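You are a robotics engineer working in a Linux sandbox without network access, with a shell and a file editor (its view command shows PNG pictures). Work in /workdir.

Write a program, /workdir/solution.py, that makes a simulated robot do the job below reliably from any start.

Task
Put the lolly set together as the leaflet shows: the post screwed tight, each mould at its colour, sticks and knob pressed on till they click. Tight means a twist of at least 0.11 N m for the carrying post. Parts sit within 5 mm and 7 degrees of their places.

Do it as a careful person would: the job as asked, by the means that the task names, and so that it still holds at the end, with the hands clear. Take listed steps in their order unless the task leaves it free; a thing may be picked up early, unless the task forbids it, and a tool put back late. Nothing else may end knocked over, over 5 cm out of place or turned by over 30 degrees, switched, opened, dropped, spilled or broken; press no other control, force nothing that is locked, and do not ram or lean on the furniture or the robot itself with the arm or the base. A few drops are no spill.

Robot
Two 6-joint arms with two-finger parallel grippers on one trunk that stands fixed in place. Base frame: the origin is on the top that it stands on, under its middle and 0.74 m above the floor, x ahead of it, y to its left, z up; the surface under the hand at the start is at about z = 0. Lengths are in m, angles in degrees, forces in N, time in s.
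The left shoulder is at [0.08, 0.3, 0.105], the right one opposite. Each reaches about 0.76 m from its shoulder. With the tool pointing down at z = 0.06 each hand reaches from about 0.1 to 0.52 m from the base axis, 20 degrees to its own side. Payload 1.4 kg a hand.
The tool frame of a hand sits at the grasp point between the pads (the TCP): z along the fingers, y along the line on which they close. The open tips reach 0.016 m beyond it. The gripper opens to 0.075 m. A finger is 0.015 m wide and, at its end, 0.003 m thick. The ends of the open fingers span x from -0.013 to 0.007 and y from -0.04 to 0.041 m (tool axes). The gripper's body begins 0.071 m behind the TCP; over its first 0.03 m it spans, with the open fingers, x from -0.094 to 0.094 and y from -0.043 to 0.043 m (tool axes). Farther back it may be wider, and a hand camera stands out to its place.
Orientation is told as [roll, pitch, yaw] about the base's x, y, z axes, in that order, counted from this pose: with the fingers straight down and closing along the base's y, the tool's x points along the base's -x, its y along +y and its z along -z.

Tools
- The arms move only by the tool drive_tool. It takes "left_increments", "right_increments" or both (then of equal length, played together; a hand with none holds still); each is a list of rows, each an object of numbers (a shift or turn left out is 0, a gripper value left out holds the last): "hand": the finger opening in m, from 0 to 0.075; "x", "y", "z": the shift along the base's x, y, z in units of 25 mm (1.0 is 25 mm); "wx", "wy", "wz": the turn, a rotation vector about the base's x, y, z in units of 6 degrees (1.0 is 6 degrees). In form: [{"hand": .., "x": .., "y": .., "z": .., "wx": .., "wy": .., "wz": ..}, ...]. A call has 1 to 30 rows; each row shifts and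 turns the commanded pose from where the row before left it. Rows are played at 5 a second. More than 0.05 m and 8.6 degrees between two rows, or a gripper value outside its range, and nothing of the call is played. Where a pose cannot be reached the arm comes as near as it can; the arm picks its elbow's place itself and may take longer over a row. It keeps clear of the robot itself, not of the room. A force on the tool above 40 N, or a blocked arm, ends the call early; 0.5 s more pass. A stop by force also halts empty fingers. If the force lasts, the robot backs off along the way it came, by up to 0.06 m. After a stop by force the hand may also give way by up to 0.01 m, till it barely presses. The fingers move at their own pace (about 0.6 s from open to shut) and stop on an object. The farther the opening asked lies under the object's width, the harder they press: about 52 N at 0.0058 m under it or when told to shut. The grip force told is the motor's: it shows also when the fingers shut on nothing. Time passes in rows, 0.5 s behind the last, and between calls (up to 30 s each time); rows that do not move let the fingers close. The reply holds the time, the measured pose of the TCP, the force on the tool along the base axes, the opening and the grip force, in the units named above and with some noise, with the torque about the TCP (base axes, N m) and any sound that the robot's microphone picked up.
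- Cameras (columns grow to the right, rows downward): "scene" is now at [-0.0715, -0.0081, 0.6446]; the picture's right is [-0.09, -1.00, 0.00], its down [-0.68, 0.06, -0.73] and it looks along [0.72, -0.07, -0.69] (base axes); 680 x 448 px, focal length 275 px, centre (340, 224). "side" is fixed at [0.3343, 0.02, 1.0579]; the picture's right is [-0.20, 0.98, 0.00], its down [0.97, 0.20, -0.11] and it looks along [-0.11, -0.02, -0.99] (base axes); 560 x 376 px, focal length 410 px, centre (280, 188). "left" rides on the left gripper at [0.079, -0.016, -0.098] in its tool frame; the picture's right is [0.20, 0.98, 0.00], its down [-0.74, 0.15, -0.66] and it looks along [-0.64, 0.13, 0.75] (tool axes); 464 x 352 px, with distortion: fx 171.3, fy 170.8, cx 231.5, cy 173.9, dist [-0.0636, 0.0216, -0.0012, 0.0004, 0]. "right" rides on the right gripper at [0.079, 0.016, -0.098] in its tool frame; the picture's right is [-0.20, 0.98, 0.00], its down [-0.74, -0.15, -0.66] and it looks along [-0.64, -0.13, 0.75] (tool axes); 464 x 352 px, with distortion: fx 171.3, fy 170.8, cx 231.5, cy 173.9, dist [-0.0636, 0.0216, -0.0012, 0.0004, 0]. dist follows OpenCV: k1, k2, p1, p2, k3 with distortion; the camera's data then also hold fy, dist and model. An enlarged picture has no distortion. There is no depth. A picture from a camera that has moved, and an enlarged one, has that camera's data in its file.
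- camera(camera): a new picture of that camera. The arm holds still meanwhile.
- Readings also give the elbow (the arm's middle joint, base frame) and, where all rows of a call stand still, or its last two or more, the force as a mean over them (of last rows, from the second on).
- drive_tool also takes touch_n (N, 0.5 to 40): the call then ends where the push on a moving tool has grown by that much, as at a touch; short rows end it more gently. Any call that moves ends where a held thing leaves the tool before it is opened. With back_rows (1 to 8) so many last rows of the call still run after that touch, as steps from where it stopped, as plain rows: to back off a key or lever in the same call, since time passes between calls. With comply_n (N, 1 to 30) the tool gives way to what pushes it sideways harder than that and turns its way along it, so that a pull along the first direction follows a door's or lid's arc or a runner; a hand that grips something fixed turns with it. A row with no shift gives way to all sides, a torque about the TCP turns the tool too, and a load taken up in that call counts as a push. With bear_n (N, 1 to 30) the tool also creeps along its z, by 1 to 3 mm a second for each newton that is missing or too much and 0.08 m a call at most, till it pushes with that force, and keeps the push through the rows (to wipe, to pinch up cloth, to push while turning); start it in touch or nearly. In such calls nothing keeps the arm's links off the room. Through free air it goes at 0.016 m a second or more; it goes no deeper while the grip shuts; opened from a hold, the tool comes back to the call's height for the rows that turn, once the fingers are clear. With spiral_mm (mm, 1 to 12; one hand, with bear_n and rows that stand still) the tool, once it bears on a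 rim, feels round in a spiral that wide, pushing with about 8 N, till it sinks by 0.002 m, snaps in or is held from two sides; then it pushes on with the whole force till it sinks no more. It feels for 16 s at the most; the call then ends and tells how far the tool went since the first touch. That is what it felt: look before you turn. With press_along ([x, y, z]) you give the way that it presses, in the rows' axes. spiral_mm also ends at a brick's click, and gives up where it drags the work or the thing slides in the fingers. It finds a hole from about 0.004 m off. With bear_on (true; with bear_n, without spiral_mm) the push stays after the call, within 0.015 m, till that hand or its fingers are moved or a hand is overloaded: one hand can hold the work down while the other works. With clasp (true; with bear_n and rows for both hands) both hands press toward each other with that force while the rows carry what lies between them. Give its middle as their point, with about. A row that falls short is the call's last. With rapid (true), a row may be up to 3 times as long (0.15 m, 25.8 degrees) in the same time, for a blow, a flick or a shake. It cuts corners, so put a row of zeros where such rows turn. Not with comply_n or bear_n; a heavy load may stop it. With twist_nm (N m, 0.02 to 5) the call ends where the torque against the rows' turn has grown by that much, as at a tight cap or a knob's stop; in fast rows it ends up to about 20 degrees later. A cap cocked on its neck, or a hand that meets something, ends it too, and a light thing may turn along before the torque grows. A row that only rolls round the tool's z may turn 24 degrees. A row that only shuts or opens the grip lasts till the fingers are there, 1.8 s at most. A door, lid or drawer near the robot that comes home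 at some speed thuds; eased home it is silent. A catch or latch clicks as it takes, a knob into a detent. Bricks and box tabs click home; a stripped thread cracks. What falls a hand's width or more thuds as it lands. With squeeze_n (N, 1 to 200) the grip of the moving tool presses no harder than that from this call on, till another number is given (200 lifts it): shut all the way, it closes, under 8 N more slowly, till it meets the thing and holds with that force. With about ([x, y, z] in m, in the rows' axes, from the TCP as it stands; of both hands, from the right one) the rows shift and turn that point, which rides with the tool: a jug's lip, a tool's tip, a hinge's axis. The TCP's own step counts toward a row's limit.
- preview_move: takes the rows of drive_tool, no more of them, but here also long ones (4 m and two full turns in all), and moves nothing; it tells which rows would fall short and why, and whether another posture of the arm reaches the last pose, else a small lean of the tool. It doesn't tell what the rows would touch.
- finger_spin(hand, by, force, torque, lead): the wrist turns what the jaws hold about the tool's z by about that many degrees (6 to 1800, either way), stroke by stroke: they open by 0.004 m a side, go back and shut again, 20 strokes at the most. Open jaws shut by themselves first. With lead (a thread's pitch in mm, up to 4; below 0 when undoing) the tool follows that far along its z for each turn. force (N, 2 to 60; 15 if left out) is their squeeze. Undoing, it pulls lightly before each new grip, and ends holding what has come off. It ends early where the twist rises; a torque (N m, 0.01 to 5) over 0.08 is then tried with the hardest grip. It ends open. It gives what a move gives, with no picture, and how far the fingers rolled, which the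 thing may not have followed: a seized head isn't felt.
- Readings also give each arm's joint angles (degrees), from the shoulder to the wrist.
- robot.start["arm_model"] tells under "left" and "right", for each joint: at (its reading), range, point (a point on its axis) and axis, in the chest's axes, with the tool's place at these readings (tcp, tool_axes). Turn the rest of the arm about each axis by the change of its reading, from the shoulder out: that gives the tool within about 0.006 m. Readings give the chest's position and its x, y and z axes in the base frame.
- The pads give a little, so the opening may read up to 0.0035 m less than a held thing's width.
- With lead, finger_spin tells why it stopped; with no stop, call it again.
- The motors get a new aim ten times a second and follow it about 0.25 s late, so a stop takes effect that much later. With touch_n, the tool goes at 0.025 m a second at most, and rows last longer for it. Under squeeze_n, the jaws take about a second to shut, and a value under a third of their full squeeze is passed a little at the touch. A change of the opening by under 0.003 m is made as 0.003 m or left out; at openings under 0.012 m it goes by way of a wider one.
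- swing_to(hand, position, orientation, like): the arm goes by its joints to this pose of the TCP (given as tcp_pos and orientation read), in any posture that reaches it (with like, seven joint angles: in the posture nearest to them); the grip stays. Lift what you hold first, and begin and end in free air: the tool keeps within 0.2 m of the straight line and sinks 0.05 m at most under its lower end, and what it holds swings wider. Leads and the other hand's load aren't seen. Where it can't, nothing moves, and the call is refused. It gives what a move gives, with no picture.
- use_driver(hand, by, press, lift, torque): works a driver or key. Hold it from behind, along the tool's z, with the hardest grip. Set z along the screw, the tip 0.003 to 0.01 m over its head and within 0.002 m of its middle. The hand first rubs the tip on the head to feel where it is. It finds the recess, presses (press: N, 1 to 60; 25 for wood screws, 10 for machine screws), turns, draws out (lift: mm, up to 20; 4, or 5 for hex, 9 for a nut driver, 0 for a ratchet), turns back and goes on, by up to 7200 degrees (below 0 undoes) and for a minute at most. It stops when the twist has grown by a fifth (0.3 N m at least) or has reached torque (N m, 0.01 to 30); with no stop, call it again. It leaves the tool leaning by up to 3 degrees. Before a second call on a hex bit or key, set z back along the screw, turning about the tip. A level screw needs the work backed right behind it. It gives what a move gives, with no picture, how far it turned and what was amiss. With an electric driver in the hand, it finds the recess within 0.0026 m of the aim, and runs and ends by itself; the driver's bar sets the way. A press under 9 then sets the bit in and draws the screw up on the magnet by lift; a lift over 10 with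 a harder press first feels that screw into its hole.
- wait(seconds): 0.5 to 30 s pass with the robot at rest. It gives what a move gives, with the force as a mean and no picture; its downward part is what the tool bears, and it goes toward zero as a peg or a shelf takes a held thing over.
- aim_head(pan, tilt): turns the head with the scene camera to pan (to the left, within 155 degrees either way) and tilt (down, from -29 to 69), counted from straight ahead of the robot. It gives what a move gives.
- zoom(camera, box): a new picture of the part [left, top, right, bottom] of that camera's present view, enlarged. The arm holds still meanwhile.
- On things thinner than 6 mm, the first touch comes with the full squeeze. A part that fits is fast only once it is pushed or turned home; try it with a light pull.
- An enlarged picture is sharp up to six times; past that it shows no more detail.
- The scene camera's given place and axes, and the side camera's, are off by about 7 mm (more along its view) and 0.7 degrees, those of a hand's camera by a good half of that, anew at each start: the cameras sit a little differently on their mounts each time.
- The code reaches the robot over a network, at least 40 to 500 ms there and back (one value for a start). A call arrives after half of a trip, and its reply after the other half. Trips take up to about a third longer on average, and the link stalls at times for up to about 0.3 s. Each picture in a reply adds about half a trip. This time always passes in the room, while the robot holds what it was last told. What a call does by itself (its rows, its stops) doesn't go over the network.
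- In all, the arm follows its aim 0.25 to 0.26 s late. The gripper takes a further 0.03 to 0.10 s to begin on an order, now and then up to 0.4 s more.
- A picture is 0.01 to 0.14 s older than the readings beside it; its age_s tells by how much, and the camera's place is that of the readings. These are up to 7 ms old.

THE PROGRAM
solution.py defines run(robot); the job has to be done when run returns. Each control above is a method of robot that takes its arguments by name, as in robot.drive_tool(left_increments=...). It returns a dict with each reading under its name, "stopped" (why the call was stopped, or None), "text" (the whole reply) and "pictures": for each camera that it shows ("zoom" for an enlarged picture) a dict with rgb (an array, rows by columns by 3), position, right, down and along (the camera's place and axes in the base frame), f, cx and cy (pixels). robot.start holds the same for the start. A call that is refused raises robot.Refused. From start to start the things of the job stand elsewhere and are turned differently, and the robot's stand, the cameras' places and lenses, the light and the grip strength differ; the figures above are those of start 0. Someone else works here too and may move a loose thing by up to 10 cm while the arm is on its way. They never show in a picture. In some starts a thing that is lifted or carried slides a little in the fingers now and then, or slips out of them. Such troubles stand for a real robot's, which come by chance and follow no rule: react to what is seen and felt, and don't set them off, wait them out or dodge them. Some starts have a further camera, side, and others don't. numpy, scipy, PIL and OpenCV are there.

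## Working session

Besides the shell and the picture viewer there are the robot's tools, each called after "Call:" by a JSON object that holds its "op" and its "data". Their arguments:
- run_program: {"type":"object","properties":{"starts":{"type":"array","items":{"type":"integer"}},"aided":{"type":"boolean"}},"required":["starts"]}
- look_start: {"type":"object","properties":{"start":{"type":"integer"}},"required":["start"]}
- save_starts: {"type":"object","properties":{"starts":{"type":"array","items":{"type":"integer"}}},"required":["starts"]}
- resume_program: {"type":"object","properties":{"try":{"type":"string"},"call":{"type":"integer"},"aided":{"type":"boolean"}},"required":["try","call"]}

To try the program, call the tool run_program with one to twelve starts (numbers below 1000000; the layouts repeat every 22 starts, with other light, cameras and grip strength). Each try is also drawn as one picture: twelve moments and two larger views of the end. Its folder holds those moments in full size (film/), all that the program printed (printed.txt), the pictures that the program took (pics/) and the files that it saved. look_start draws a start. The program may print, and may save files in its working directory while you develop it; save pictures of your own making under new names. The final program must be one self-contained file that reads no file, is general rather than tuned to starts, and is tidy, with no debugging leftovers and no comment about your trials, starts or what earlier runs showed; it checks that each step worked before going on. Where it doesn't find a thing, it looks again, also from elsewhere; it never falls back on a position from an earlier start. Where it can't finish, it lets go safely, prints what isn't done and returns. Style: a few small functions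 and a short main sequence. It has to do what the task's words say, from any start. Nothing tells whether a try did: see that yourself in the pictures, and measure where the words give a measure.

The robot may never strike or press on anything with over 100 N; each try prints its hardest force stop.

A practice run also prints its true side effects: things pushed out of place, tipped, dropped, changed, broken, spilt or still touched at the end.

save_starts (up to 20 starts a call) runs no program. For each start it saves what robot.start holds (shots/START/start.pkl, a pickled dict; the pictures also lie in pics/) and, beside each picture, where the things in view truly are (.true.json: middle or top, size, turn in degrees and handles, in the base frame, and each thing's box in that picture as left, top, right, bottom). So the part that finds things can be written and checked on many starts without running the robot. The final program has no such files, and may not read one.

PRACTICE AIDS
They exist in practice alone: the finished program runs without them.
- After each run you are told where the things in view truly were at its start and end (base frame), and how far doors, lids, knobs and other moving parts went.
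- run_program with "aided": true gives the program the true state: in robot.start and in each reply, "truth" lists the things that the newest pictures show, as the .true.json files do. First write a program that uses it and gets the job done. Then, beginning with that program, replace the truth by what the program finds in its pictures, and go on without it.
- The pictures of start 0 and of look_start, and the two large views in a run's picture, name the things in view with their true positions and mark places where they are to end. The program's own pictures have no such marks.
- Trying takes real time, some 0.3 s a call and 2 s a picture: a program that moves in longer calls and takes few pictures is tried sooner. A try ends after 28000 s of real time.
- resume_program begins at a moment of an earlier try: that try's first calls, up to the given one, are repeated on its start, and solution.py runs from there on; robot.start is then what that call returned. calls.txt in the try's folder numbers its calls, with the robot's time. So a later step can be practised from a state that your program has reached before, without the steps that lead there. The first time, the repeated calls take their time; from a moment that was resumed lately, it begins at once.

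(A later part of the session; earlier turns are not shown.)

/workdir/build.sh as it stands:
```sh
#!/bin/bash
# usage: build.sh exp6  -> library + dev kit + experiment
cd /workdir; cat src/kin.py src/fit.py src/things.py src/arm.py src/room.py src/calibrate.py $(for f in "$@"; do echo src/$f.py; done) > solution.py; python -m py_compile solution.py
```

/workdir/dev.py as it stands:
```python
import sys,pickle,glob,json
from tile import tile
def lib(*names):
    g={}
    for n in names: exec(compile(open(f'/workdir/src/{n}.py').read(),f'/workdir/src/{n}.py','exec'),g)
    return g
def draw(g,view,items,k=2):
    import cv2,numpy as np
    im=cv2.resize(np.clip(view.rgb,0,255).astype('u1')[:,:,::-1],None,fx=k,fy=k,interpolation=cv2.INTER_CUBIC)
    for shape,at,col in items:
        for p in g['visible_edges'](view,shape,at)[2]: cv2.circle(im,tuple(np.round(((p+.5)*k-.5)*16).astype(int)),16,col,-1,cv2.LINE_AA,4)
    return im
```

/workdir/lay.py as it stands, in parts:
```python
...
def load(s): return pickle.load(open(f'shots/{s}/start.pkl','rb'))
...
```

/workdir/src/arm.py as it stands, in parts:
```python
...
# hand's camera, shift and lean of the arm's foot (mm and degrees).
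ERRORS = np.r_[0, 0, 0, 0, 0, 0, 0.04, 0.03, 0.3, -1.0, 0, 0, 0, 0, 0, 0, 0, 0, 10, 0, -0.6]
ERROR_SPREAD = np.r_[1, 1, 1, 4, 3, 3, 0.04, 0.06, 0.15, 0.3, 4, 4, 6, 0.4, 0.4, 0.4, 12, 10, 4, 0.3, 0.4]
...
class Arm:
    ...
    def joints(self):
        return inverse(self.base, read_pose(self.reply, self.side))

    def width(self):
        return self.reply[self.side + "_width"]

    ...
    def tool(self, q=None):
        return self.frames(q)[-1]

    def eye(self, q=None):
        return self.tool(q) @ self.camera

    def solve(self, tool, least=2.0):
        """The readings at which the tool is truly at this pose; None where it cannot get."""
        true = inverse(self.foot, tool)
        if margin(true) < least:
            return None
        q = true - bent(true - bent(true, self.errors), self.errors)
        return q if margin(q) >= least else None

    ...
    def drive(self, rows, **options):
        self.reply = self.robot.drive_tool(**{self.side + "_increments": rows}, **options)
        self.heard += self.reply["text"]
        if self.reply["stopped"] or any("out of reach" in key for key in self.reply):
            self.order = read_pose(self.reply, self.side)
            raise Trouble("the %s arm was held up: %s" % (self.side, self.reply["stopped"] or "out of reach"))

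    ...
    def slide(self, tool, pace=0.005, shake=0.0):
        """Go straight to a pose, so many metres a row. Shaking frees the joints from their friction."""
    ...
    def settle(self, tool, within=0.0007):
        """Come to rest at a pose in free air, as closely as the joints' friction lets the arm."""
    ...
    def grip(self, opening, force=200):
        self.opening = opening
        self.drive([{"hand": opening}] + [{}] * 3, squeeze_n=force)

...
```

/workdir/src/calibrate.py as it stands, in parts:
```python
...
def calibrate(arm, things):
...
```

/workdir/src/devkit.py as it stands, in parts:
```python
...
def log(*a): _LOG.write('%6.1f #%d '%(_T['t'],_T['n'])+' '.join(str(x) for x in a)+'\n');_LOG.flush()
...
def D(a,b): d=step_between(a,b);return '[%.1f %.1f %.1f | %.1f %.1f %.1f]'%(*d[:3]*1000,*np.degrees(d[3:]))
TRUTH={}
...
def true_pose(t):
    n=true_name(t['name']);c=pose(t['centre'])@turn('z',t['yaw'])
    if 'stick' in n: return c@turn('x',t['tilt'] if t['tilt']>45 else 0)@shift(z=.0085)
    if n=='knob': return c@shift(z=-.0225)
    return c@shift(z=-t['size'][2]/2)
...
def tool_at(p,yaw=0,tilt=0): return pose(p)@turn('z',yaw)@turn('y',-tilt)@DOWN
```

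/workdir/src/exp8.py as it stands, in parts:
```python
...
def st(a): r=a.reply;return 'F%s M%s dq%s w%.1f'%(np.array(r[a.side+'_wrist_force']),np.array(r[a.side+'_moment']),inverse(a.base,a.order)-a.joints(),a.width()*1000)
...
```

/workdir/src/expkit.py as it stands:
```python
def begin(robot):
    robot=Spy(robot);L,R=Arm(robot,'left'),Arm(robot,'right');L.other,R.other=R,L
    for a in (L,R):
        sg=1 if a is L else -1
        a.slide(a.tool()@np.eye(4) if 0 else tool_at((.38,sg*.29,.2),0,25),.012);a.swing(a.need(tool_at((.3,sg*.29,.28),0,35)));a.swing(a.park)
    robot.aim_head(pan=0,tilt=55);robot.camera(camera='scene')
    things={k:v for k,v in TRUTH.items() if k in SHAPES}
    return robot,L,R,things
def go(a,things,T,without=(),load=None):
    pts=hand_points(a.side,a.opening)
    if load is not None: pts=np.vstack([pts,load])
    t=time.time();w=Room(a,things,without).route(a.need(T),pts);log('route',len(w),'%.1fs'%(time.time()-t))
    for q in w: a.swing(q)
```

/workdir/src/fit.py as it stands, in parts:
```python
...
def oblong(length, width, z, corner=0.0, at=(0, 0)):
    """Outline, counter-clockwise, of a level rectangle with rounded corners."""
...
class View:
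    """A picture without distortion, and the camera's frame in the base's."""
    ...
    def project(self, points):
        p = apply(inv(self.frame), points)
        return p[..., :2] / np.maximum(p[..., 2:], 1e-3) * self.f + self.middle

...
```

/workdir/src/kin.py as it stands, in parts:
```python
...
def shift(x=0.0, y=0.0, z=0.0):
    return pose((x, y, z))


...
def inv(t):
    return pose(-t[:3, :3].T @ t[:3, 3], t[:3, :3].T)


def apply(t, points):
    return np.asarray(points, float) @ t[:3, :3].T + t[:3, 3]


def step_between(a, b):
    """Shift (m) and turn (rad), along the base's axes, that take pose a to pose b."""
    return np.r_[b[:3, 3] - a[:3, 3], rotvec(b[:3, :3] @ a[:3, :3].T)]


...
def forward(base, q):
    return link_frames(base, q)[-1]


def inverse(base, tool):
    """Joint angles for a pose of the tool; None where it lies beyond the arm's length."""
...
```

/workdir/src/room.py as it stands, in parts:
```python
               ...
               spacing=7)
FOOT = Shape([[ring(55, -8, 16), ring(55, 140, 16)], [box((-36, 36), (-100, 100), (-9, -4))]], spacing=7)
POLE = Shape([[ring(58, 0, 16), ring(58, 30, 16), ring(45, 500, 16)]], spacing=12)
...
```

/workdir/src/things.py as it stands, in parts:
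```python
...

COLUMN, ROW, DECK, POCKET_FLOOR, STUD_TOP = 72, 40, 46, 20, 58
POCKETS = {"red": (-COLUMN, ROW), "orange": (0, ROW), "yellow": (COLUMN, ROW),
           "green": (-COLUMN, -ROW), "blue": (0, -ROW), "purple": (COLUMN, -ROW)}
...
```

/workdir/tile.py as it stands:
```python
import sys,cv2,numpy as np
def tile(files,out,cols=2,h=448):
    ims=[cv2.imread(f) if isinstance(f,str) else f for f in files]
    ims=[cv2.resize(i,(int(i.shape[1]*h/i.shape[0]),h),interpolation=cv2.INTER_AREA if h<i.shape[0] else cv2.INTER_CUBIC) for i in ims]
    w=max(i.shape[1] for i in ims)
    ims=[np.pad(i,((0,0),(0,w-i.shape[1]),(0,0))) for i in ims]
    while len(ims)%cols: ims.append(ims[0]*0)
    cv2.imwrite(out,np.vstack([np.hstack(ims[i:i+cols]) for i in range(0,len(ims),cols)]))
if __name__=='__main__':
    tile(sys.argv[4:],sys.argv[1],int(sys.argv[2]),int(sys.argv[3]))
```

```bash
cd /workdir; cut -c1-200 runs/013_start9/log.txt | head -60; grep stroke runs/013_start9/log.txt | cut -c1-150; cd runs/013_start9; python /workdir/tile.py /tmp/a.png 4 260 d001* d002* d003* d004* d007* d008* d011* d020*
```

```text
 111.8 #47 [1.52 1.48 1.02 1.02 1.06 1.27 0.9  0.64 0.83 1.78 1.52 2.76] [ 0.03  0.56  0.07  5.06  2.73 -2.57  0.03  0.03  0.3  -1.03  1.02 -1.6  -6.6   0.12 -0.13 -0.21 20.15  6.85  7.96  0.28 -0.91]
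 113.6 #48 route 1 0.1s
 125.8 #53 post [3.6 0.6 7.7 | -0.3 0.8 -0.5] 0.6333333333333333 [0.55 1.87 0.89 1.7  0.52 3.32] 1
 136.9 #56 at [-0.1 -0.2 -0.1 | 0.0 0.1 -0.0]
 138.7 #57 F[ 1.3 -0.3  1.1] M[ 0.01  0.05 -0.01] dq[0. 0. 0. 0. 0. 0.] w23.0
 149.2 #61 held [2.0 -1.3 -4.0 | 0.2 1.1 -0.3] 0.7989130434782609 [0.77 0.25 1.2  0.67 0.63 0.72] 2
 149.2 #61 route 2 0.3s
 165.0 #67 stand [0.3 0.3 0.1 | 0.1 -0.0 -0.0] 0.9895104895104895 held [-0.2 0.5 0.2 | -0.2 -0.1 0.1] 0.8586956521739131 3
 177.5 #72 truth post ([0.328, -0.006, 0.124], -32.0, 2) mine [329.69  -0.92 133.08] ([0.33, -0.001, 0.023], 1.0, 0)
 177.5 #73 stand [0.2 -0.0 0.2 | 0.0 0.0 0.0] 0.9896193771626297 held [0.0 -0.2 -0.1 | -0.1 0.0 0.0] 0.842391304347826 5
 184.5 #76 truth post ([0.329, -0.007, 0.126], -32.0, 1) mine [329.96  -1.38 134.55] ([0.33, -0.001, 0.023], 1.0, 0)
 187.3 #77 dz 16 [-0.2 -0.3 16.1 | 0.0 0.2 0.1] F[ 0.6  0.1 -0.6] M[ 0.01  0.02 -0.01] dq[ 0.1  -0.08  0.13 -0.23  0.23  0.07] w22.8
 189.7 #78 dz 12 [0.8 -0.5 13.2 | 0.2 0.0 0.2] F[-0.2 -0.4  0.4] M[ 0.   -0.01  0.  ] dq[ 0.26 -0.02  0.24 -0.22  0.36  0.3 ] w22.8
 192.1 #79 dz 8 [0.6 1.2 8.9 | 0.2 -0.1 0.1] F[-0.5  0.2  0.3] M[ 0.01 -0.03  0.01] dq[-0.04 -0.15  0.27  0.05  0.07  0.02] w22.8
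 194.6 #80 dz 4 [0.1 1.8 6.1 | 0.4 -0.2 0.3] F[-0.1  0.1 -0.2] M[ 0.02 -0.03  0.  ] dq[-0.08  0.02  0.23  0.16  0.29  0.08] w22.8
 197.0 #81 dz 0 [0.3 1.3 1.8 | 0.3 -0.2 0.2] F[ 0.2 -0.7 -0.6] M[ 0.02 -0.04  0.01] dq[-0.03  0.03  0.21  0.1   0.21  0.08] w22.8
 199.4 #82 dz -4 [0.9 2.5 0.8 | 0.7 -0.3 -0.0] F[0.8 0.7 1.8] M[-0.15  0.12  0.01] dq[-0.05  0.14  0.58  0.11  0.25 -0.28] w22.8
 199.4 #83 ([0.329, -0.004, 0.106], -32.0, 1) ([0.329, -0.003, 0.024], 1.0, 0) 2
right_joint angles: [42.3, 1.8, 0.0, 104.4, 32.2, 62.3, -26.9]
right_elbow: [0.081, -0.2809, 0.369]
right joints allow a turn about the tool's z of: [150.0, -90.0]
chest position: [-0.0002, -0.0001, 0.1049]
chest axes: [[1.0, 0.0, 0.0], [0.0, 1.0, 0.0], [0.0, 0.0, 1.0]]
head pan, tilt: [0.1, 55.0]
 202.6 #84   yaw 50 [2.7 1.6 0.7 | -0.0 -0.3 0.7] F[1.4 1.7 0. ] M[ 0.06 -0.15  0.04] dq[ 0.24 -0.46  0.92 -0.27  0.46  0.91] w22.8
 205.5 #85   yaw 20 [1.1 -0.6 0.1 | -0.0 -0.6 0.5] F[ 0.  -1.  -2.5] M[ 0.01 -0.1   0.03] dq[ 0.06  0.4  -0.27  0.52 -0.09  0.84] w22.8
 208.3 #86   yaw -10 [0.4 -0.1 -0.6 | -0.3 -0.4 0.6] F[-0.7 -2.8 -1.6] M[0.01 0.04 0.07] dq[-0.09  0.26 -0.22  0.44 -0.29  0.82] w22.8
 210.1 #88 stroke 0 ([0.325, 0.0, 0.106], -122.0, 0) ([0.325, 0.0, 0.023], -4.0, 0)
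 231.3 #96   yaw 50 [-0.7 -0.0 -0.9 | 0.0 0.3 0.9] F[-0.6 -1.   1.6] M[-0.08  0.14  0.09] dq[ 0.26  0.01  0.62 -0.81  0.96  0.7 ] w23.7
 234.1 #97   yaw 20 [-0.9 -1.4 -1.5 | 0.4 -0.2 1.3] F[-2.3 -3.5  0.5] M[0.01 0.06 0.09] dq[ 0.28  1.05 -0.93  0.83  0.94  1.33] w23.7
 237.0 #98   yaw -10 [-0.4 -0.0 -1.7 | 0.3 -0.0 0.7] F[-1.7 -2.8 -1. ] M[ 0.07 -0.24  0.02] dq[ 0.05  0.59 -0.43  0.59  0.35  0.85] w23.7
 238.8 #100 stroke 1 ([0.33, 0.0, 0.105], 149.0, 0) ([0.33, 0.0, 0.023], -6.0, 0)
 256.7 #107   yaw 50 [0.9 0.1 -1.3 | -0.1 -0.3 0.4] F[ 0.9 -0.1  3.1] M[-0.1   0.08  0.02] dq[ 0.1  -0.    0.65 -0.53  0.17  0.54] w23.9
 259.5 #108   yaw 20 [0.4 -0.9 -1.5 | 0.3 -0.5 0.5] F[-1.  -0.9  0.2] M[-0.11  0.09  0.08] dq[ 0.14  0.75 -0.45  0.55  0.19  0.75] w23.9
 262.3 #109   yaw -10 [0.3 -1.2 -1.8 | 0.2 -0.4 0.6] F[-0.9 -2.4  0.2] M[-0.17 -0.05  0.05] dq[ 0.09  0.85 -0.67  0.78 -0.04  0.92] w23.9
 264.1 #111 stroke 2 ([0.332, -0.001, 0.105], 59.0, 0) ([0.332, -0.001, 0.023], -7.0, 0)
 281.8 #118   yaw 50 [1.0 1.0 -1.5 | 0.0 -0.3 0.9] F[ 1.2 -0.1  2.2] M[-0.07 -0.09  0.06] dq[ 0.17 -0.11  0.68 -0.38  0.58  0.92] w23.7
 284.6 #119   yaw 20 [0.5 0.3 -2.0 | 0.2 -0.7 0.9] F[-1.  -2.1 -0.8] M[-0.17 -0.02  0.06] dq[-0.01  0.61 -0.46  0.85  0.13  1.15] w23.7
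 287.5 #120   yaw -10 [-0.5 -0.3 -2.4 | 0.0 -0.7 0.8] F[-0.4 -4.5  0.7] M[-0.12  0.04  0.02] dq[-0.24  0.81 -0.8   0.91 -0.4   0.86] w23.7
 289.3 #122 stroke 3 ([0.331, 0.0, 0.105], -30.0, 0) ([0.331, 0.0, 0.023], -8.0, 0)
 307.5 #129   yaw 50 [0.8 0.4 -2.5 | 0.0 -0.2 0.7] F[0.7 0.8 1.4] M[-0.16  0.01  0.04] dq[ 0.17 -0.06  0.58 -0.41  0.46  0.72] w23.9
 310.4 #130   yaw 20 [-0.4 -1.9 -3.2 | -0.1 -0.4 0.6] F[-0.2 -0.6 -0.2] M[-0.19  0.11  0.08] dq[ 0.07  0.72 -0.52  0.3   0.08  0.83] w23.9
 313.2 #131   yaw -10 [-0.8 -2.3 -3.4 | -0.2 -0.0 0.3] F[-1.7 -3.2  0.3] M[-0.05 -0.19  0.03] dq[ 0.07  0.56 -0.35 -0.07  0.01  0.52] w23.9
 315.1 #133 stroke 4 ([0.331, -0.003, 0.104], -120.0, 0) ([0.331, -0.003, 0.023], -10.0, 0)
 332.9 #140   yaw 50 [2.0 0.0 -2.7 | 0.0 -0.3 0.1] F[ 1.2 -0.5 -0.2] M[-0.03  0.09  0.07] dq[ 0.18 -0.05  0.71 -0.43  0.    0.39] w23.8
 335.7 #141   yaw 20 [1.6 -2.0 -2.7 | 0.3 -0.6 0.5] F[ 0.  -2.2  0.5] M[-0.16 -0.01  0.06] dq[ 0.41  0.87 -0.52  0.67  0.32  1.01] w23.8
 338.5 #142   yaw -10 [0.6 -2.0 -3.4 | -0.2 -0.5 0.4] F[-0.2 -2.7  0.3] M[-0.19  0.12  0.05] dq[ 0.05  0.66 -0.44  0.36 -0.4   0.71] w23.8
 340.3 #144 stroke 5 ([0.33, -0.002, 0.104], 151.0, 0) ([0.33, -0.002, 0.023], -11.0, 0)
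 355.1 #150   yaw 50 [1.2 0.1 -3.2 | -0.1 -0.2 0.2] F[ 0.2 -0.7 -0.4] M[-0.08  0.04  0.06] dq[ 0.11 -0.1   0.73 -0.6   0.06  0.34] w23.9
 357.9 #151   yaw 20 [1.3 -1.4 -3.2 | 0.3 -0.4 0.7] F[-1.3 -2.6 -0.3] M[-0.15 -0.02  0.05] dq[ 0.42  0.71 -0.38  0.56  0.56  1.08] w23.8
 360.7 #152   yaw -10 [0.5 -2.2 -4.0 | -0.2 -0.4 0.3] F[ 0.4 -2.5 -0.1] M[-0.09  0.15  0.06] dq[ 0.08  0.6  -0.44  0.28 -0.34  0.63] w23.8
 362.5 #154 stroke 6 ([0.331, -0.002, 0.104], 60.0, 0) ([0.331, -0.002, 0.023], -12.0, 0)
 383.4 #162   yaw 50 [1.2 -1.0 -4.1 | -0.0 -0.2 0.5] F[ 0.4 -1.3  0.9] M[-0.01  0.07  0.06] dq[ 0.32  0.11  0.43 -0.43  0.41  0.76] w23.7
 386.3 #163   yaw 20 [0.3 -3.0 -4.2 | 0.0 -0.6 0.2] F[ 1.  -0.5  0.2] M[-0.05  0.02  0.06] dq[ 0.14  0.91 -0.68  0.38 -0.22  0.6 ] w23.7
 389.0 #164   yaw -10 [-0.6 -3.0 -4.6 | -0.3 -0.1 0.1] F[-0.5 -4.2  0.4] M[ 0.06 -0.07  0.06] dq[ 0.07  0.52 -0.24 -0.34 -0.19  0.28] w23.7
 390.9 #166 stroke 7 ([0.33, -0.003, 0.103], -30.0, 0) ([0.33, -0.003, 0.023], -13.0, 0)
 414.7 #175   yaw 50 [1.9 0.3 -4.6 | 0.2 -0.2 0.2] F[ 0.5 -0.3 -0.5] M[-0.06  0.06  0.07] dq[ 0.26 -0.09  0.57 -0.24  0.29  0.38] w23.5
 417.5 #176   yaw 20 [0.9 -1.9 -5.2 | 0.2 -0.7 0.4] F[-0.7 -1.8 -0.1] M[-0.08  0.08  0.09] dq[ 0.19  0.81 -0.73  0.77  0.    0.81] w23.5
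 420.3 #177   yaw -10 [0.4 -2.6 -5.7 | -0.1 -0.2 0.2] F[-1.5 -5.3 -0.3] M[ 0.03 -0.1   0.06] dq[ 0.17  0.61 -0.5   0.23 -0.16  0.52] w23.5
 422.2 #179 stroke 8 ([0.329, -0.002, 0.103], -120.0, 0) ([0.329, -0.002, 0.023], -15.0, 0)
 210.1 #88 stroke 0 ([0.325, 0.0, 0.106], -122.0, 0) ([0.325, 0.0, 0.023], -4.0, 0)
 238.8 #100 stroke 1 ([0.33, 0.0, 0.105], 149.0, 0) ([0.33, 0.0, 0.023], -6.0, 0)
 264.1 #111 stroke 2 ([0.332, -0.001, 0.105], 59.0, 0) ([0.332, -0.001, 0.023], -7.0, 0)
 289.3 #122 stroke 3 ([0.331, 0.0, 0.105], -30.0, 0) ([0.331, 0.0, 0.023], -8.0, 0)
 315.1 #133 stroke 4 ([0.331, -0.003, 0.104], -120.0, 0) ([0.331, -0.003, 0.023], -10.0, 0)
 340.3 #144 stroke 5 ([0.33, -0.002, 0.104], 151.0, 0) ([0.33, -0.002, 0.023], -11.0, 0)
 362.5 #154 stroke 6 ([0.331, -0.002, 0.104], 60.0, 0) ([0.331, -0.002, 0.023], -12.0, 0)
 390.9 #166 stroke 7 ([0.33, -0.003, 0.103], -30.0, 0) ([0.33, -0.003, 0.023], -13.0, 0)
 422.2 #179 stroke 8 ([0.329, -0.002, 0.103], -120.0, 0) ([0.329, -0.002, 0.023], -15.0, 0)
 453.4 #192 stroke 9 ([0.329, -0.002, 0.103], 150.0, 0) ([0.329, -0.002, 0.023], -18.0, 0)
 478.6 #203 stroke 10 ([0.329, -0.003, 0.103], 61.0, 0) ([0.329, -0.003, 0.023], -19.0, 0)
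 506.7 #215 stroke 11 ([0.329, -0.002, 0.102], -29.0, 0) ([0.329, -0.002, 0.023], -21.0, 0)
 535.0 #227 stroke 12 ([0.328, 0.001, 0.102], -117.0, 0) ([0.328, 0.001, 0.023], -84.0, 0)
 560.1 #238 stroke 13 ([0.332, -0.001, 0.102], 154.0, 0) ([0.332, -0.001, 0.023], -173.0, 0)
```

View /tmp/a.png

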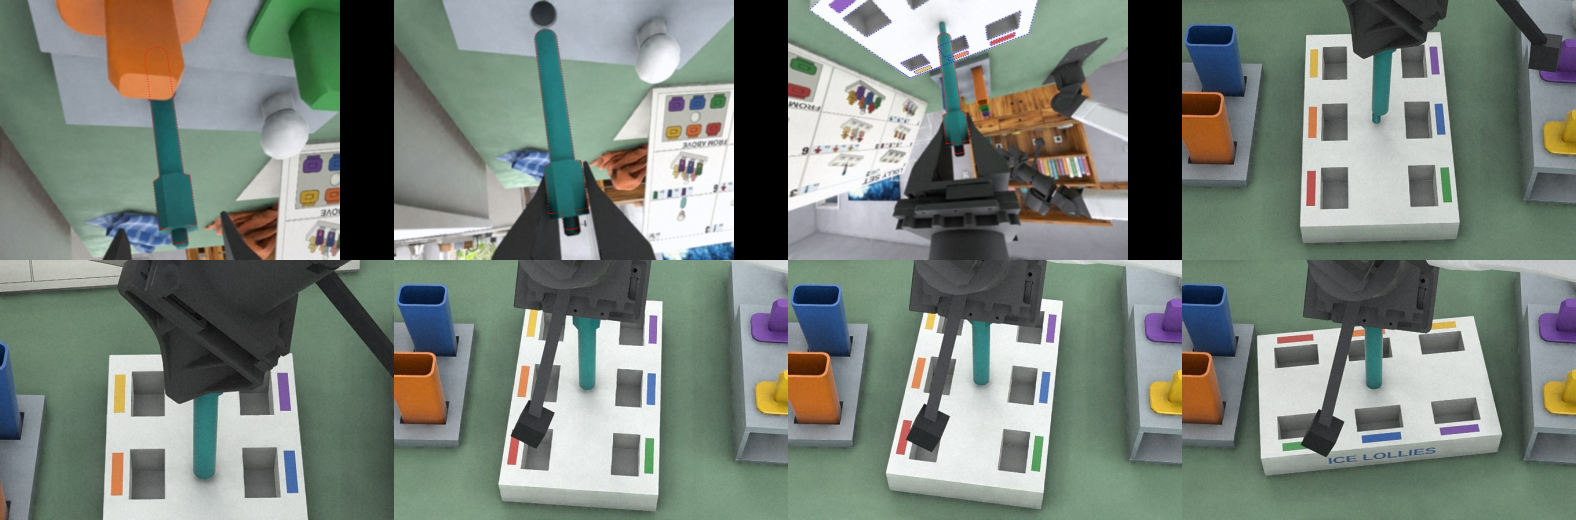

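```bash
cd /workdir
tail -12 runs/013_start9/log.txt | cut -c1-170; cat > /tmp/an.py <<'E'
import sys;sys.path[:0]=['/workdir']
from dev import *
g=lib('kin','fit','things','arm','room','calibrate');globals().update(g)
out,tips,side_=pickle.load(open('runs/012_start9/cal.pkl','rb'));ims=[]
out=[o for o in out if o['share']>.95]
sc=[apply(inv(o['seen']),(0,0,0)) for o in out]
for o in [out[int(np.argmin([e[2]/np.hypot(e[0],e[1]) for e in sc]))],out[int(np.argmax([e[2]/(.02+np.hypot(e[0],e[1])) for e in sc]))],out[int(np.argmax([(e[2]-.046)/(.02+np.hypot(e[0],e[1])) if abs(e[1])>2*abs(e[0]) else 0 for e in sc]))]]:
    v=View(o['pic'],inv(o['seen']));im=cv2.resize(o['pic']['rgb'][:,:,::-1],None,fx=2,fy=2,interpolation=cv2.INTER_CUBIC)
    for z,c in((0,(255,0,0)),(12,(0,0,255))):
        for p in v.project(oblong(220,140,z)/1000): cv2.circle(im,tuple((p*2+.5).astype(int)),3,c,-1)
    for z,c in((20,(255,0,0)),(16,(0,0,255)),(24,(0,255,0))):
        for k in POCKETS.values():
            for p in v.project(oblong(43,24.7,z,at=k)/1000): cv2.circle(im,tuple((p*2+.5).astype(int)),2,c,-1)
    ims.append(im)
tile(ims[:2],'/tmp/a.png',2,600)
E
python /tmp/an.py
```

```text
 499.3 #211   yaw 50 [2.6 0.6 -8.1 | 0.1 -0.1 0.2] F[-0.1 -0.6  1.8] M[ 0.   -0.03  0.03] dq[ 0.33 -0.31  0.76 -0.31  0.34  0.42] w23.7
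 502.1 #212   yaw 20 [0.8 -1.4 -8.2 | 0.3 -0.7 0.7] F[ 0.  -2.4  0.1] M[-0.12 -0.05  0.09] dq[ 0.2   0.88 -0.83  1.    0.18  1.04] w23.5
 504.9 #213   yaw -10 [0.2 -2.3 -8.8 | -0.2 -0.5 0.5] F[-0.8 -5.1  0. ] M[ 0.02 -0.1   0.06] dq[ 0.02  0.75 -0.78  0.62 -0.37  0.83] w23.5
 506.7 #215 stroke 11 ([0.329, -0.002, 0.102], -29.0, 0) ([0.329, -0.002, 0.023], -21.0, 0)
 527.6 #223   yaw 50 [0.3 2.2 -8.7 | 0.0 -0.1 1.3] F[3.4 1.4 3.3] M[-0.05  0.22  0.22] dq[ 0.06 -0.28  0.86 -0.5   0.82  1.05] w23.8
 530.4 #224   yaw 20 [-3.0 0.0 -9.8 | 0.2 -0.1 1.5] F[-1.3 -1.9  0.5] M[-0.17  0.13  0.12] dq[-0.12  0.9  -0.69  0.45  0.86  1.2 ] w23.8
 533.2 #225   yaw -10 [-1.4 1.0 -10.0 | 0.3 0.1 1.3] F[-0.7 -3.8 -0.5] M[ 0.03 -0.1   0.11] dq[-0.06  0.7  -0.55  0.86  0.63  1.35] w23.7
 535.0 #227 stroke 12 ([0.328, 0.001, 0.102], -117.0, 0) ([0.328, 0.001, 0.023], -84.0, 0)
 552.7 #234   yaw 50 [1.1 2.4 -9.9 | 0.0 -0.1 1.3] F[1.4 0.4 0.2] M[-0.03 -0.13  0.14] dq[ 0.14 -0.43  0.98 -0.48  0.89  1.11] w23.9
 555.5 #235   yaw 20 [0.3 -1.1 -10.4 | 0.0 -0.3 1.2] F[-0.3 -3.1 -0.1] M[-0.08  0.1   0.19] dq[ 0.3   0.68 -0.42  0.5   0.72  1.5 ] w23.9
 558.3 #236   yaw -10 [-0.8 -1.1 -10.6 | -0.0 -0.1 1.0] F[-0.4 -2.8 -0.2] M[-0.09  0.03  0.11] dq[ 0.03  0.83 -0.68  0.67  0.23  1.29] w23.9
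 560.1 #238 stroke 13 ([0.332, -0.001, 0.102], 154.0, 0) ([0.332, -0.001, 0.023], -173.0, 0)
```

View /tmp/a.png

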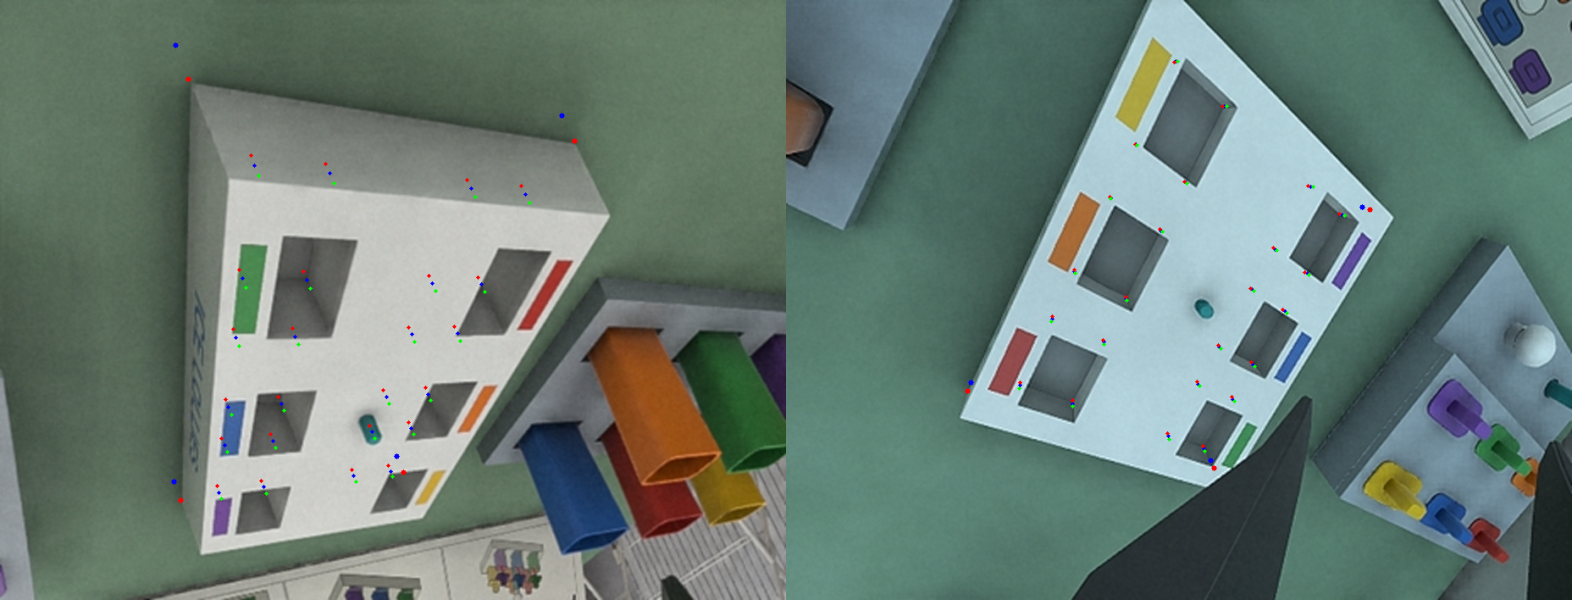

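```bash
cd /workdir; sed -i 's/STUD_TOP = 72, 40, 46, 20, 58/STUD_TOP = 72, 40, 34, 8, 46/' src/things.py; sed -i 's/0, 0, 0, 0, 0, 0, 0, 0, 10, 0, -0.6\]/0, 0, 0, 0, 0, 0, 0, 0, -1.5, 0, -0.6]/' src/arm.py; grep -n "^ERRORS" src/arm.py
sed -i 's/\[ring(55, -8, 16), ring(55, 140, 16)\], \[box((-36, 36), (-100, 100), (-9, -4))\]/[ring(55, 0, 16), ring(55, 145, 16)], [box((-36, 36), (-100, 100), (0, 6))]/' src/room.py
python - <<'E'
s=open('/workdir/src/devkit.py').read()
s=s.replace("    if n=='knob'","    if n=='knob'")
s+='''def st(a): r=a.reply;return 'F%s M%s dq%s w%.1f'%(np.array(r.get(a.side+'_mean force',r[a.side+'_wrist_force'])),np.array(r[a.side+'_moment']),inverse(a.base,a.order)-a.joints(),a.width()*1000)
def raw(n): t=TRUTH['raw '+n];return t['centre'],t['yaw'],t['tilt']
'''
open('/workdir/src/devkit.py','w').write(s)
E
cat > src/exp9.py <<'E'
def run(robot):
    robot,L,R,things=begin(robot);out=[];rng=np.random.default_rng(0)
    log(calibrate(R,things),R.errors);R.grip(0)
    for yaw,tilt,p in ((60,40,(.2,.04)),(110,45,(.17,-.02)),(20,35,(.2,-.02)),(70,5,(.17,-.03))):
        T=tool_at((*p,.03),yaw,tilt)
        if R.solve(T) is None: log('no',yaw);continue
        try:
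            go(R,things,shift(z=.03)@T);R.slide(T,shake=1);R.settle(T);log(yaw,tilt,R.joints())
            for z in range(24,-40,-6):
                R.slide(shift(z=(z-30)/1000)@T,shake=.8);R.drive([{}]*3);r=R.reply;F=np.array(r['right_mean force'])
                log(' z',z,D(shift(z=-.03)@T,R.tool()),st(R));out.append(dict(q=R.joints(),dq=inverse(R.base,R.order)-R.joints(),F=F,M=r['right_moment'],T=R.tool(),k=yaw))
                if np.linalg.norm(F)>24: break
        except Trouble as e: log(e)
        R.slide(shift(z=.04)@T)
    pickle.dump(out,open('k.pkl','wb'))
E
./build.sh devkit expkit exp9
```

```text
8:ERRORS = np.r_[0, 0, 0, 0, 0, 0, 0.04, 0.03, 0.3, -1.0, 0, 0, 0, 0, 0, 0, 0, 0, -1.5, 0, -0.6]
```

Call:
{"op": "run_program", "data": {"starts": [1], "aided": true}}

```text
start 1: the program ran to its end; ended at 334 s after 136 calls; force stops 0; side effects: none; picture: runs/014_start1/film.png
truly, at the start (base frame, m): lolly stand middle [0.388, -0.01, 0.023], turned 101.0 degrees; red lolly mould middle [0.401, 0.262, 0.049], turned -94.0 degrees; orange lolly mould middle [0.316, 0.193, 0.049], turned -94.0 degrees; yellow lolly mould middle [0.405, 0.336, 0.049], turned -94.0 degrees; green lolly mould middle [0.321, 0.267, 0.049], turned -94.0 degrees; blue lolly mould middle [0.396, 0.188, 0.049], turned -94.0 degrees; purple lolly mould middle [0.325, 0.341, 0.049], turned -94.0 degrees; carrying post middle [0.439, -0.333, 0.072], turned -91.0 degrees; ball knob middle [0.441, -0.243, 0.056], turned -91.0 degrees; red lolly stick middle [0.276, -0.359, 0.056], turned -91.0 degrees; orange lolly stick middle [0.356, -0.361, 0.056], turned -91.0 degrees; yellow lolly stick middle [0.279, -0.211, 0.056], turned -91.0 degrees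; green lolly stick middle [0.357, -0.287, 0.056], turned -91.0 degrees; blue lolly stick middle [0.277, -0.285, 0.056], turned -91.0 degrees; purple lolly stick middle [0.359, -0.213, 0.056], turned -91.0 degrees; tall drainer middle [0.362, -0.287, 0.032], turned -91.0 degrees
truly, at the end (base frame, m): lolly stand middle [0.388, -0.01, 0.023], turned 101.0 degrees; red lolly mould middle [0.401, 0.262, 0.049], turned -94.0 degrees; orange lolly mould middle [0.316, 0.193, 0.049], turned -94.0 degrees; yellow lolly mould middle [0.405, 0.336, 0.049], turned -94.0 degrees; green lolly mould middle [0.321, 0.267, 0.049], turned -94.0 degrees; blue lolly mould middle [0.396, 0.188, 0.049], turned -94.0 degrees; purple lolly mould middle [0.325, 0.341, 0.049], turned -94.0 degrees; carrying post middle [0.439, -0.333, 0.072], turned -91.0 degrees; ball knob middle [0.441, -0.243, 0.056], turned -91.0 degrees; red lolly stick middle [0.276, -0.359, 0.056], turned -91.0 degrees; orange lolly stick middle [0.356, -0.361, 0.056], turned -91.0 degrees; yellow lolly stick middle [0.279, -0.211, 0.056], turned -91.0 degrees; green lolly stick middle [0.357, -0.287, 0.056], turned -91.0 degrees; blue lolly stick middle [0.277, -0.285, 0.056], turned -91.0 degrees; purple lolly stick middle [0.359, -0.213, 0.056], turned -91.0 degrees; low drainer middle [0.361, 0.264, 0.007], turned -94.0 degrees
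```

```bash
cd /workdir; cut -c13-170 runs/014_start1/log.txt | grep -v route; cat > /tmp/an.py <<'E'
import sys;sys.path[:0]=['/workdir']
from dev import *
g=lib('kin');globals().update(g);np.set_printoptions(precision=3,suppress=True,linewidth=200)
L=pickle.load(open('runs/014_start1/k.pkl','rb'));base=shift(.06,-.3)
def jac(q):
    T=forward(base,q);return np.array([step_between(T,forward(base,q+.01*e))/np.radians(.01) for e in np.eye(6)]).T
E=np.array([o['dq'] for o in L]);T=np.array([-jac(o['q']).T@np.r_[o['F'],o['M']] for o in L])
for j in range(6):
    p=np.polyfit(E[:,j],T[:,j],1);print(j,'Nm/deg',p,'res',np.std(T[:,j]-np.polyval(p,E[:,j])).round(2),'range',E[:,j].min().round(1),E[:,j].max().round(1))
E
python /tmp/an.py
```

```text
1.58 0.55 0.9  1.24 1.71 1.11 1.72 0.67 0.69 1.45 0.83 1.34] [ 0.3   0.21  0.   -1.17  0.56  0.07  0.04  0.04  0.26 -1.11  0.14 -1.42 -4.24  0.1  -0.15 -0.14 
oute 1 0.2s
0 40 [ 68.18   2.24 131.21   7.54   4.38   6.74]
z 24 [0.2 0.6 26.4 | 0.4 -0.2 -0.4] F[0.05 0.81 0.59] M[ 0.    0.   -0.02] dq[-0.12  0.4  -0.04  0.08 -0.39 -0.38] w0.0
z 18 [0.7 0.1 20.3 | 0.4 -0.3 -0.6] F[-0.02  0.11  0.65] M[-0.04  0.01  0.03] dq[-0.09  0.43 -0.09  0.08 -0.54 -0.43] w0.0
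z 12 [0.6 0.7 16.3 | 0.5 -0.3 -0.1] F[-1.17 -2.17  3.65] M[-0.05  0.05  0.02] dq[ 0.01  0.69  0.11 -0.23 -0.13 -0.03] w0.0
z 6 [1.4 2.9 16.2 | 1.4 -0.7 -0.3] F[-1.27 -2.23  5.1 ] M[-0.02  0.02  0.04] dq[-0.1   1.51  0.23 -0.19 -0.42 -0.24] w0.0
z 0 [1.5 2.7 15.8 | 1.8 -1.0 -0.3] F[-3.13 -5.32  9.98] M[-0.04 -0.02 -0.02] dq[-0.1   2.6   0.3  -0.85 -0.48 -0.19] w0.0
z -6 [1.4 2.7 15.5 | 1.8 -1.3 -0.1] F[-4.47 -8.13 15.13] M[-0.09  0.05 -0.01] dq[-0.21  3.54  0.81 -2.22 -0.63  0.11] w0.0
z -12 [1.2 2.7 15.1 | 2.0 -1.4 -0.2] F[ -6.75 -13.48  20.01] M[-0.08  0.   -0.03] dq[-0.28  4.6   1.02 -3.21 -0.79  0.02] w0.0
oute 1 0.1s
10 45 [ 53.81  -6.38 139.73  18.35 -37.31 -46.13]
z 24 [-1.0 0.1 25.1 | -0.0 -0.1 0.3] F[-0.82 -0.63 -0.15] M[-0.06 -0.01  0.04] dq[-0.21  0.21  0.17 -0.44 -0.07  0.16] w0.0
z 18 [-0.5 0.1 19.6 | 0.1 -0.1 0.1] F[-0.52 -0.29  0.1 ] M[ 0.    0.01 -0.03] dq[-0.11  0.32  0.11 -0.34 -0.04  0.01] w0.0
z 12 [1.2 0.6 15.8 | 0.5 -0.2 0.3] F[-1.66 -0.81  1.91] M[-0.07 -0.04 -0.04] dq[ 0.3   0.43  0.44 -0.71  0.43  0.54] w0.0
z 6 [0.0 1.0 15.4 | 1.2 0.4 -0.0] F[ 0.24 -5.01  8.99] M[-0.09  0.03 -0.02] dq[ 0.47  1.57  0.51 -1.28  1.07 -0.13] w0.0
z 0 [0.0 1.1 15.1 | 1.1 1.1 -0.2] F[ 0.2  -9.24 14.49] M[-0.12 -0.01 -0.02] dq[ 0.76  2.22  1.48 -3.22  1.62 -0.33] w0.0
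z -6 [0.3 0.9 14.9 | 1.9 1.9 -0.8] F[  0.15 -14.61  18.98] M[-0.02 -0.01  0.04] dq[ 1.43  3.33  1.55 -3.87  2.65 -1.03] w0.0
z -12 [-0.1 -0.0 12.0 | 2.0 2.4 -1.2] F[  1.88 -17.34  24.25] M[-0.08  0.04  0.05] dq[ 1.67  4.13  1.6  -4.69  2.96 -1.47] w0.0
oute 1 0.2s
0 35 [ 70.68  -0.89 130.14  27.56  25.59  45.25]
z 24 [0.7 -0.5 24.6 | 0.0 0.0 0.1] F[-0.04  0.26 -0.26] M[-0.01  0.    0.  ] dq[ 0.19  0.19 -0.06  0.02  0.13  0.26] w0.0
 z 18 [0.3 -0.3 19.3 | 0.2 -0.1 -0.3] F[-0.15  0.12  0.28] M[-0.02  0.01  0.01] dq[ 0.05  0.25  0.05 -0.23 -0.09 -0.23] w0.0
 z 12 [0.7 -0.6 16.9 | 0.4 -0.3 -0.2] F[-0.83 -0.86  3.  ] M[-0.02  0.06 -0.04] dq[ 0.1   0.97  0.1  -0.58 -0.14 -0.01] w0.0
 z 6 [0.9 -0.6 16.6 | 0.2 -0.6 0.3] F[-2.62 -2.5   8.77] M[-0.04  0.03 -0.01] dq[ 0.    1.69  0.8  -1.9  -0.32  0.54] w0.0
 z 0 [0.7 -0.4 16.1 | 0.2 -1.2 0.5] F[-4.63 -3.74 14.59] M[-0.04  0.08  0.06] dq[-0.37  2.55  1.19 -2.9  -0.95  0.66] w0.0
 z -6 [0.6 -0.4 15.7 | 0.0 -1.6 1.2] F[-7.86 -6.27 18.  ] M[-0.06 -0.01 -0.01] dq[-0.52  3.49  1.61 -3.95 -1.11  1.33] w0.0
 z -12 [0.3 -0.3 15.4 | -0.0 -1.9 1.4] F[-9.75 -7.37 23.39] M[-0.1   0.02 -0.03] dq[-0.74  4.43  2.07 -5.19 -1.39  1.55] w0.0
70 5 [ 66.79  12.93 111.19  51.54  -1.51  -2.81]
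 z 24 [-0.5 1.2 25.3 | 0.5 -0.1 -0.2] F[0.34 0.57 0.04] M[-0.01  0.01  0.  ] dq[-0.12  0.41 -0.14  0.28  0.04 -0.32] w0.0
 z 18 [-0.1 -0.5 21.3 | 0.5 -0.0 0.1] F[-0.52 -0.3   0.42] M[-0.01  0.    0.  ] dq[ 0.1   0.77 -0.12 -0.22  0.18  0.19] w0.0
 z 12 [0.2 0.8 16.7 | 0.5 -0.2 0.1] F[0.23 1.42 2.53] M[-0.03 -0.02  0.  ] dq[-0.03  0.75  0.27 -0.47 -0.03  0.06] w0.0
 z 6 [0.1 0.8 16.5 | 0.6 -0.2 0.0] F[0.07 0.34 6.2 ] M[-0.04  0.02  0.  ] dq[ 0.03  1.38  0.89 -1.63  0.07  0.02] w0.0
 z 0 [0.4 0.6 16.3 | 1.0 -0.3 0.0] F[-0.62 -0.37 10.55] M[-0.06  0.01 -0.01] dq[ 0.11  2.33  1.18 -2.47  0.1   0.11] w0.0
 z -6 [-0.1 0.7 15.7 | 1.0 -0.8 0.1] F[-1.19 -2.24 13.46] M[-0.02 -0.01  0.  ] dq[-0.18  3.12  1.56 -3.42 -0.31 -0.09] w0.0
 z -12 [0.0 0.7 15.5 | 1.0 -0.5 0.1] F[-0.43 -0.38 18.44] M[-0.16  0.05  0.02] dq[-0.04  3.65  2.34 -4.84 -0.1   0.05] w0.0
 z -18 [-0.3 0.7 15.2 | 1.1 -0.6 0.1] F[-0.79 -1.72 22.38] M[-0.1   0.04  0.02] dq[-0.09  4.4   2.85 -5.99 -0.1   0.  ] w0.0
 z -24 [-0.1 0.4 15.0 | 1.5 -0.6 0.1] F[-0.53 -1.26 26.1 ] M[-0.17  0.05  0.03] dq[ 0.04  5.47  2.97 -6.8   0.03  0.13] w0.0
0 Nm/deg [ 1.421 -0.124] res 0.23 range -0.7 1.7
1 Nm/deg [ 1.338 -0.32 ] res 0.26 range 0.2 5.5
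2 Nm/deg [1.368 0.147] res 0.4 range -0.1 3.0
3 Nm/deg [0.172 0.038] res 0.15 range -6.8 0.3
4 Nm/deg [0.157 0.06 ] res 0.05 range -1.4 3.0
5 Nm/deg [ 0.133 -0.02 ] res 0.06 range -1.5 1.6
```

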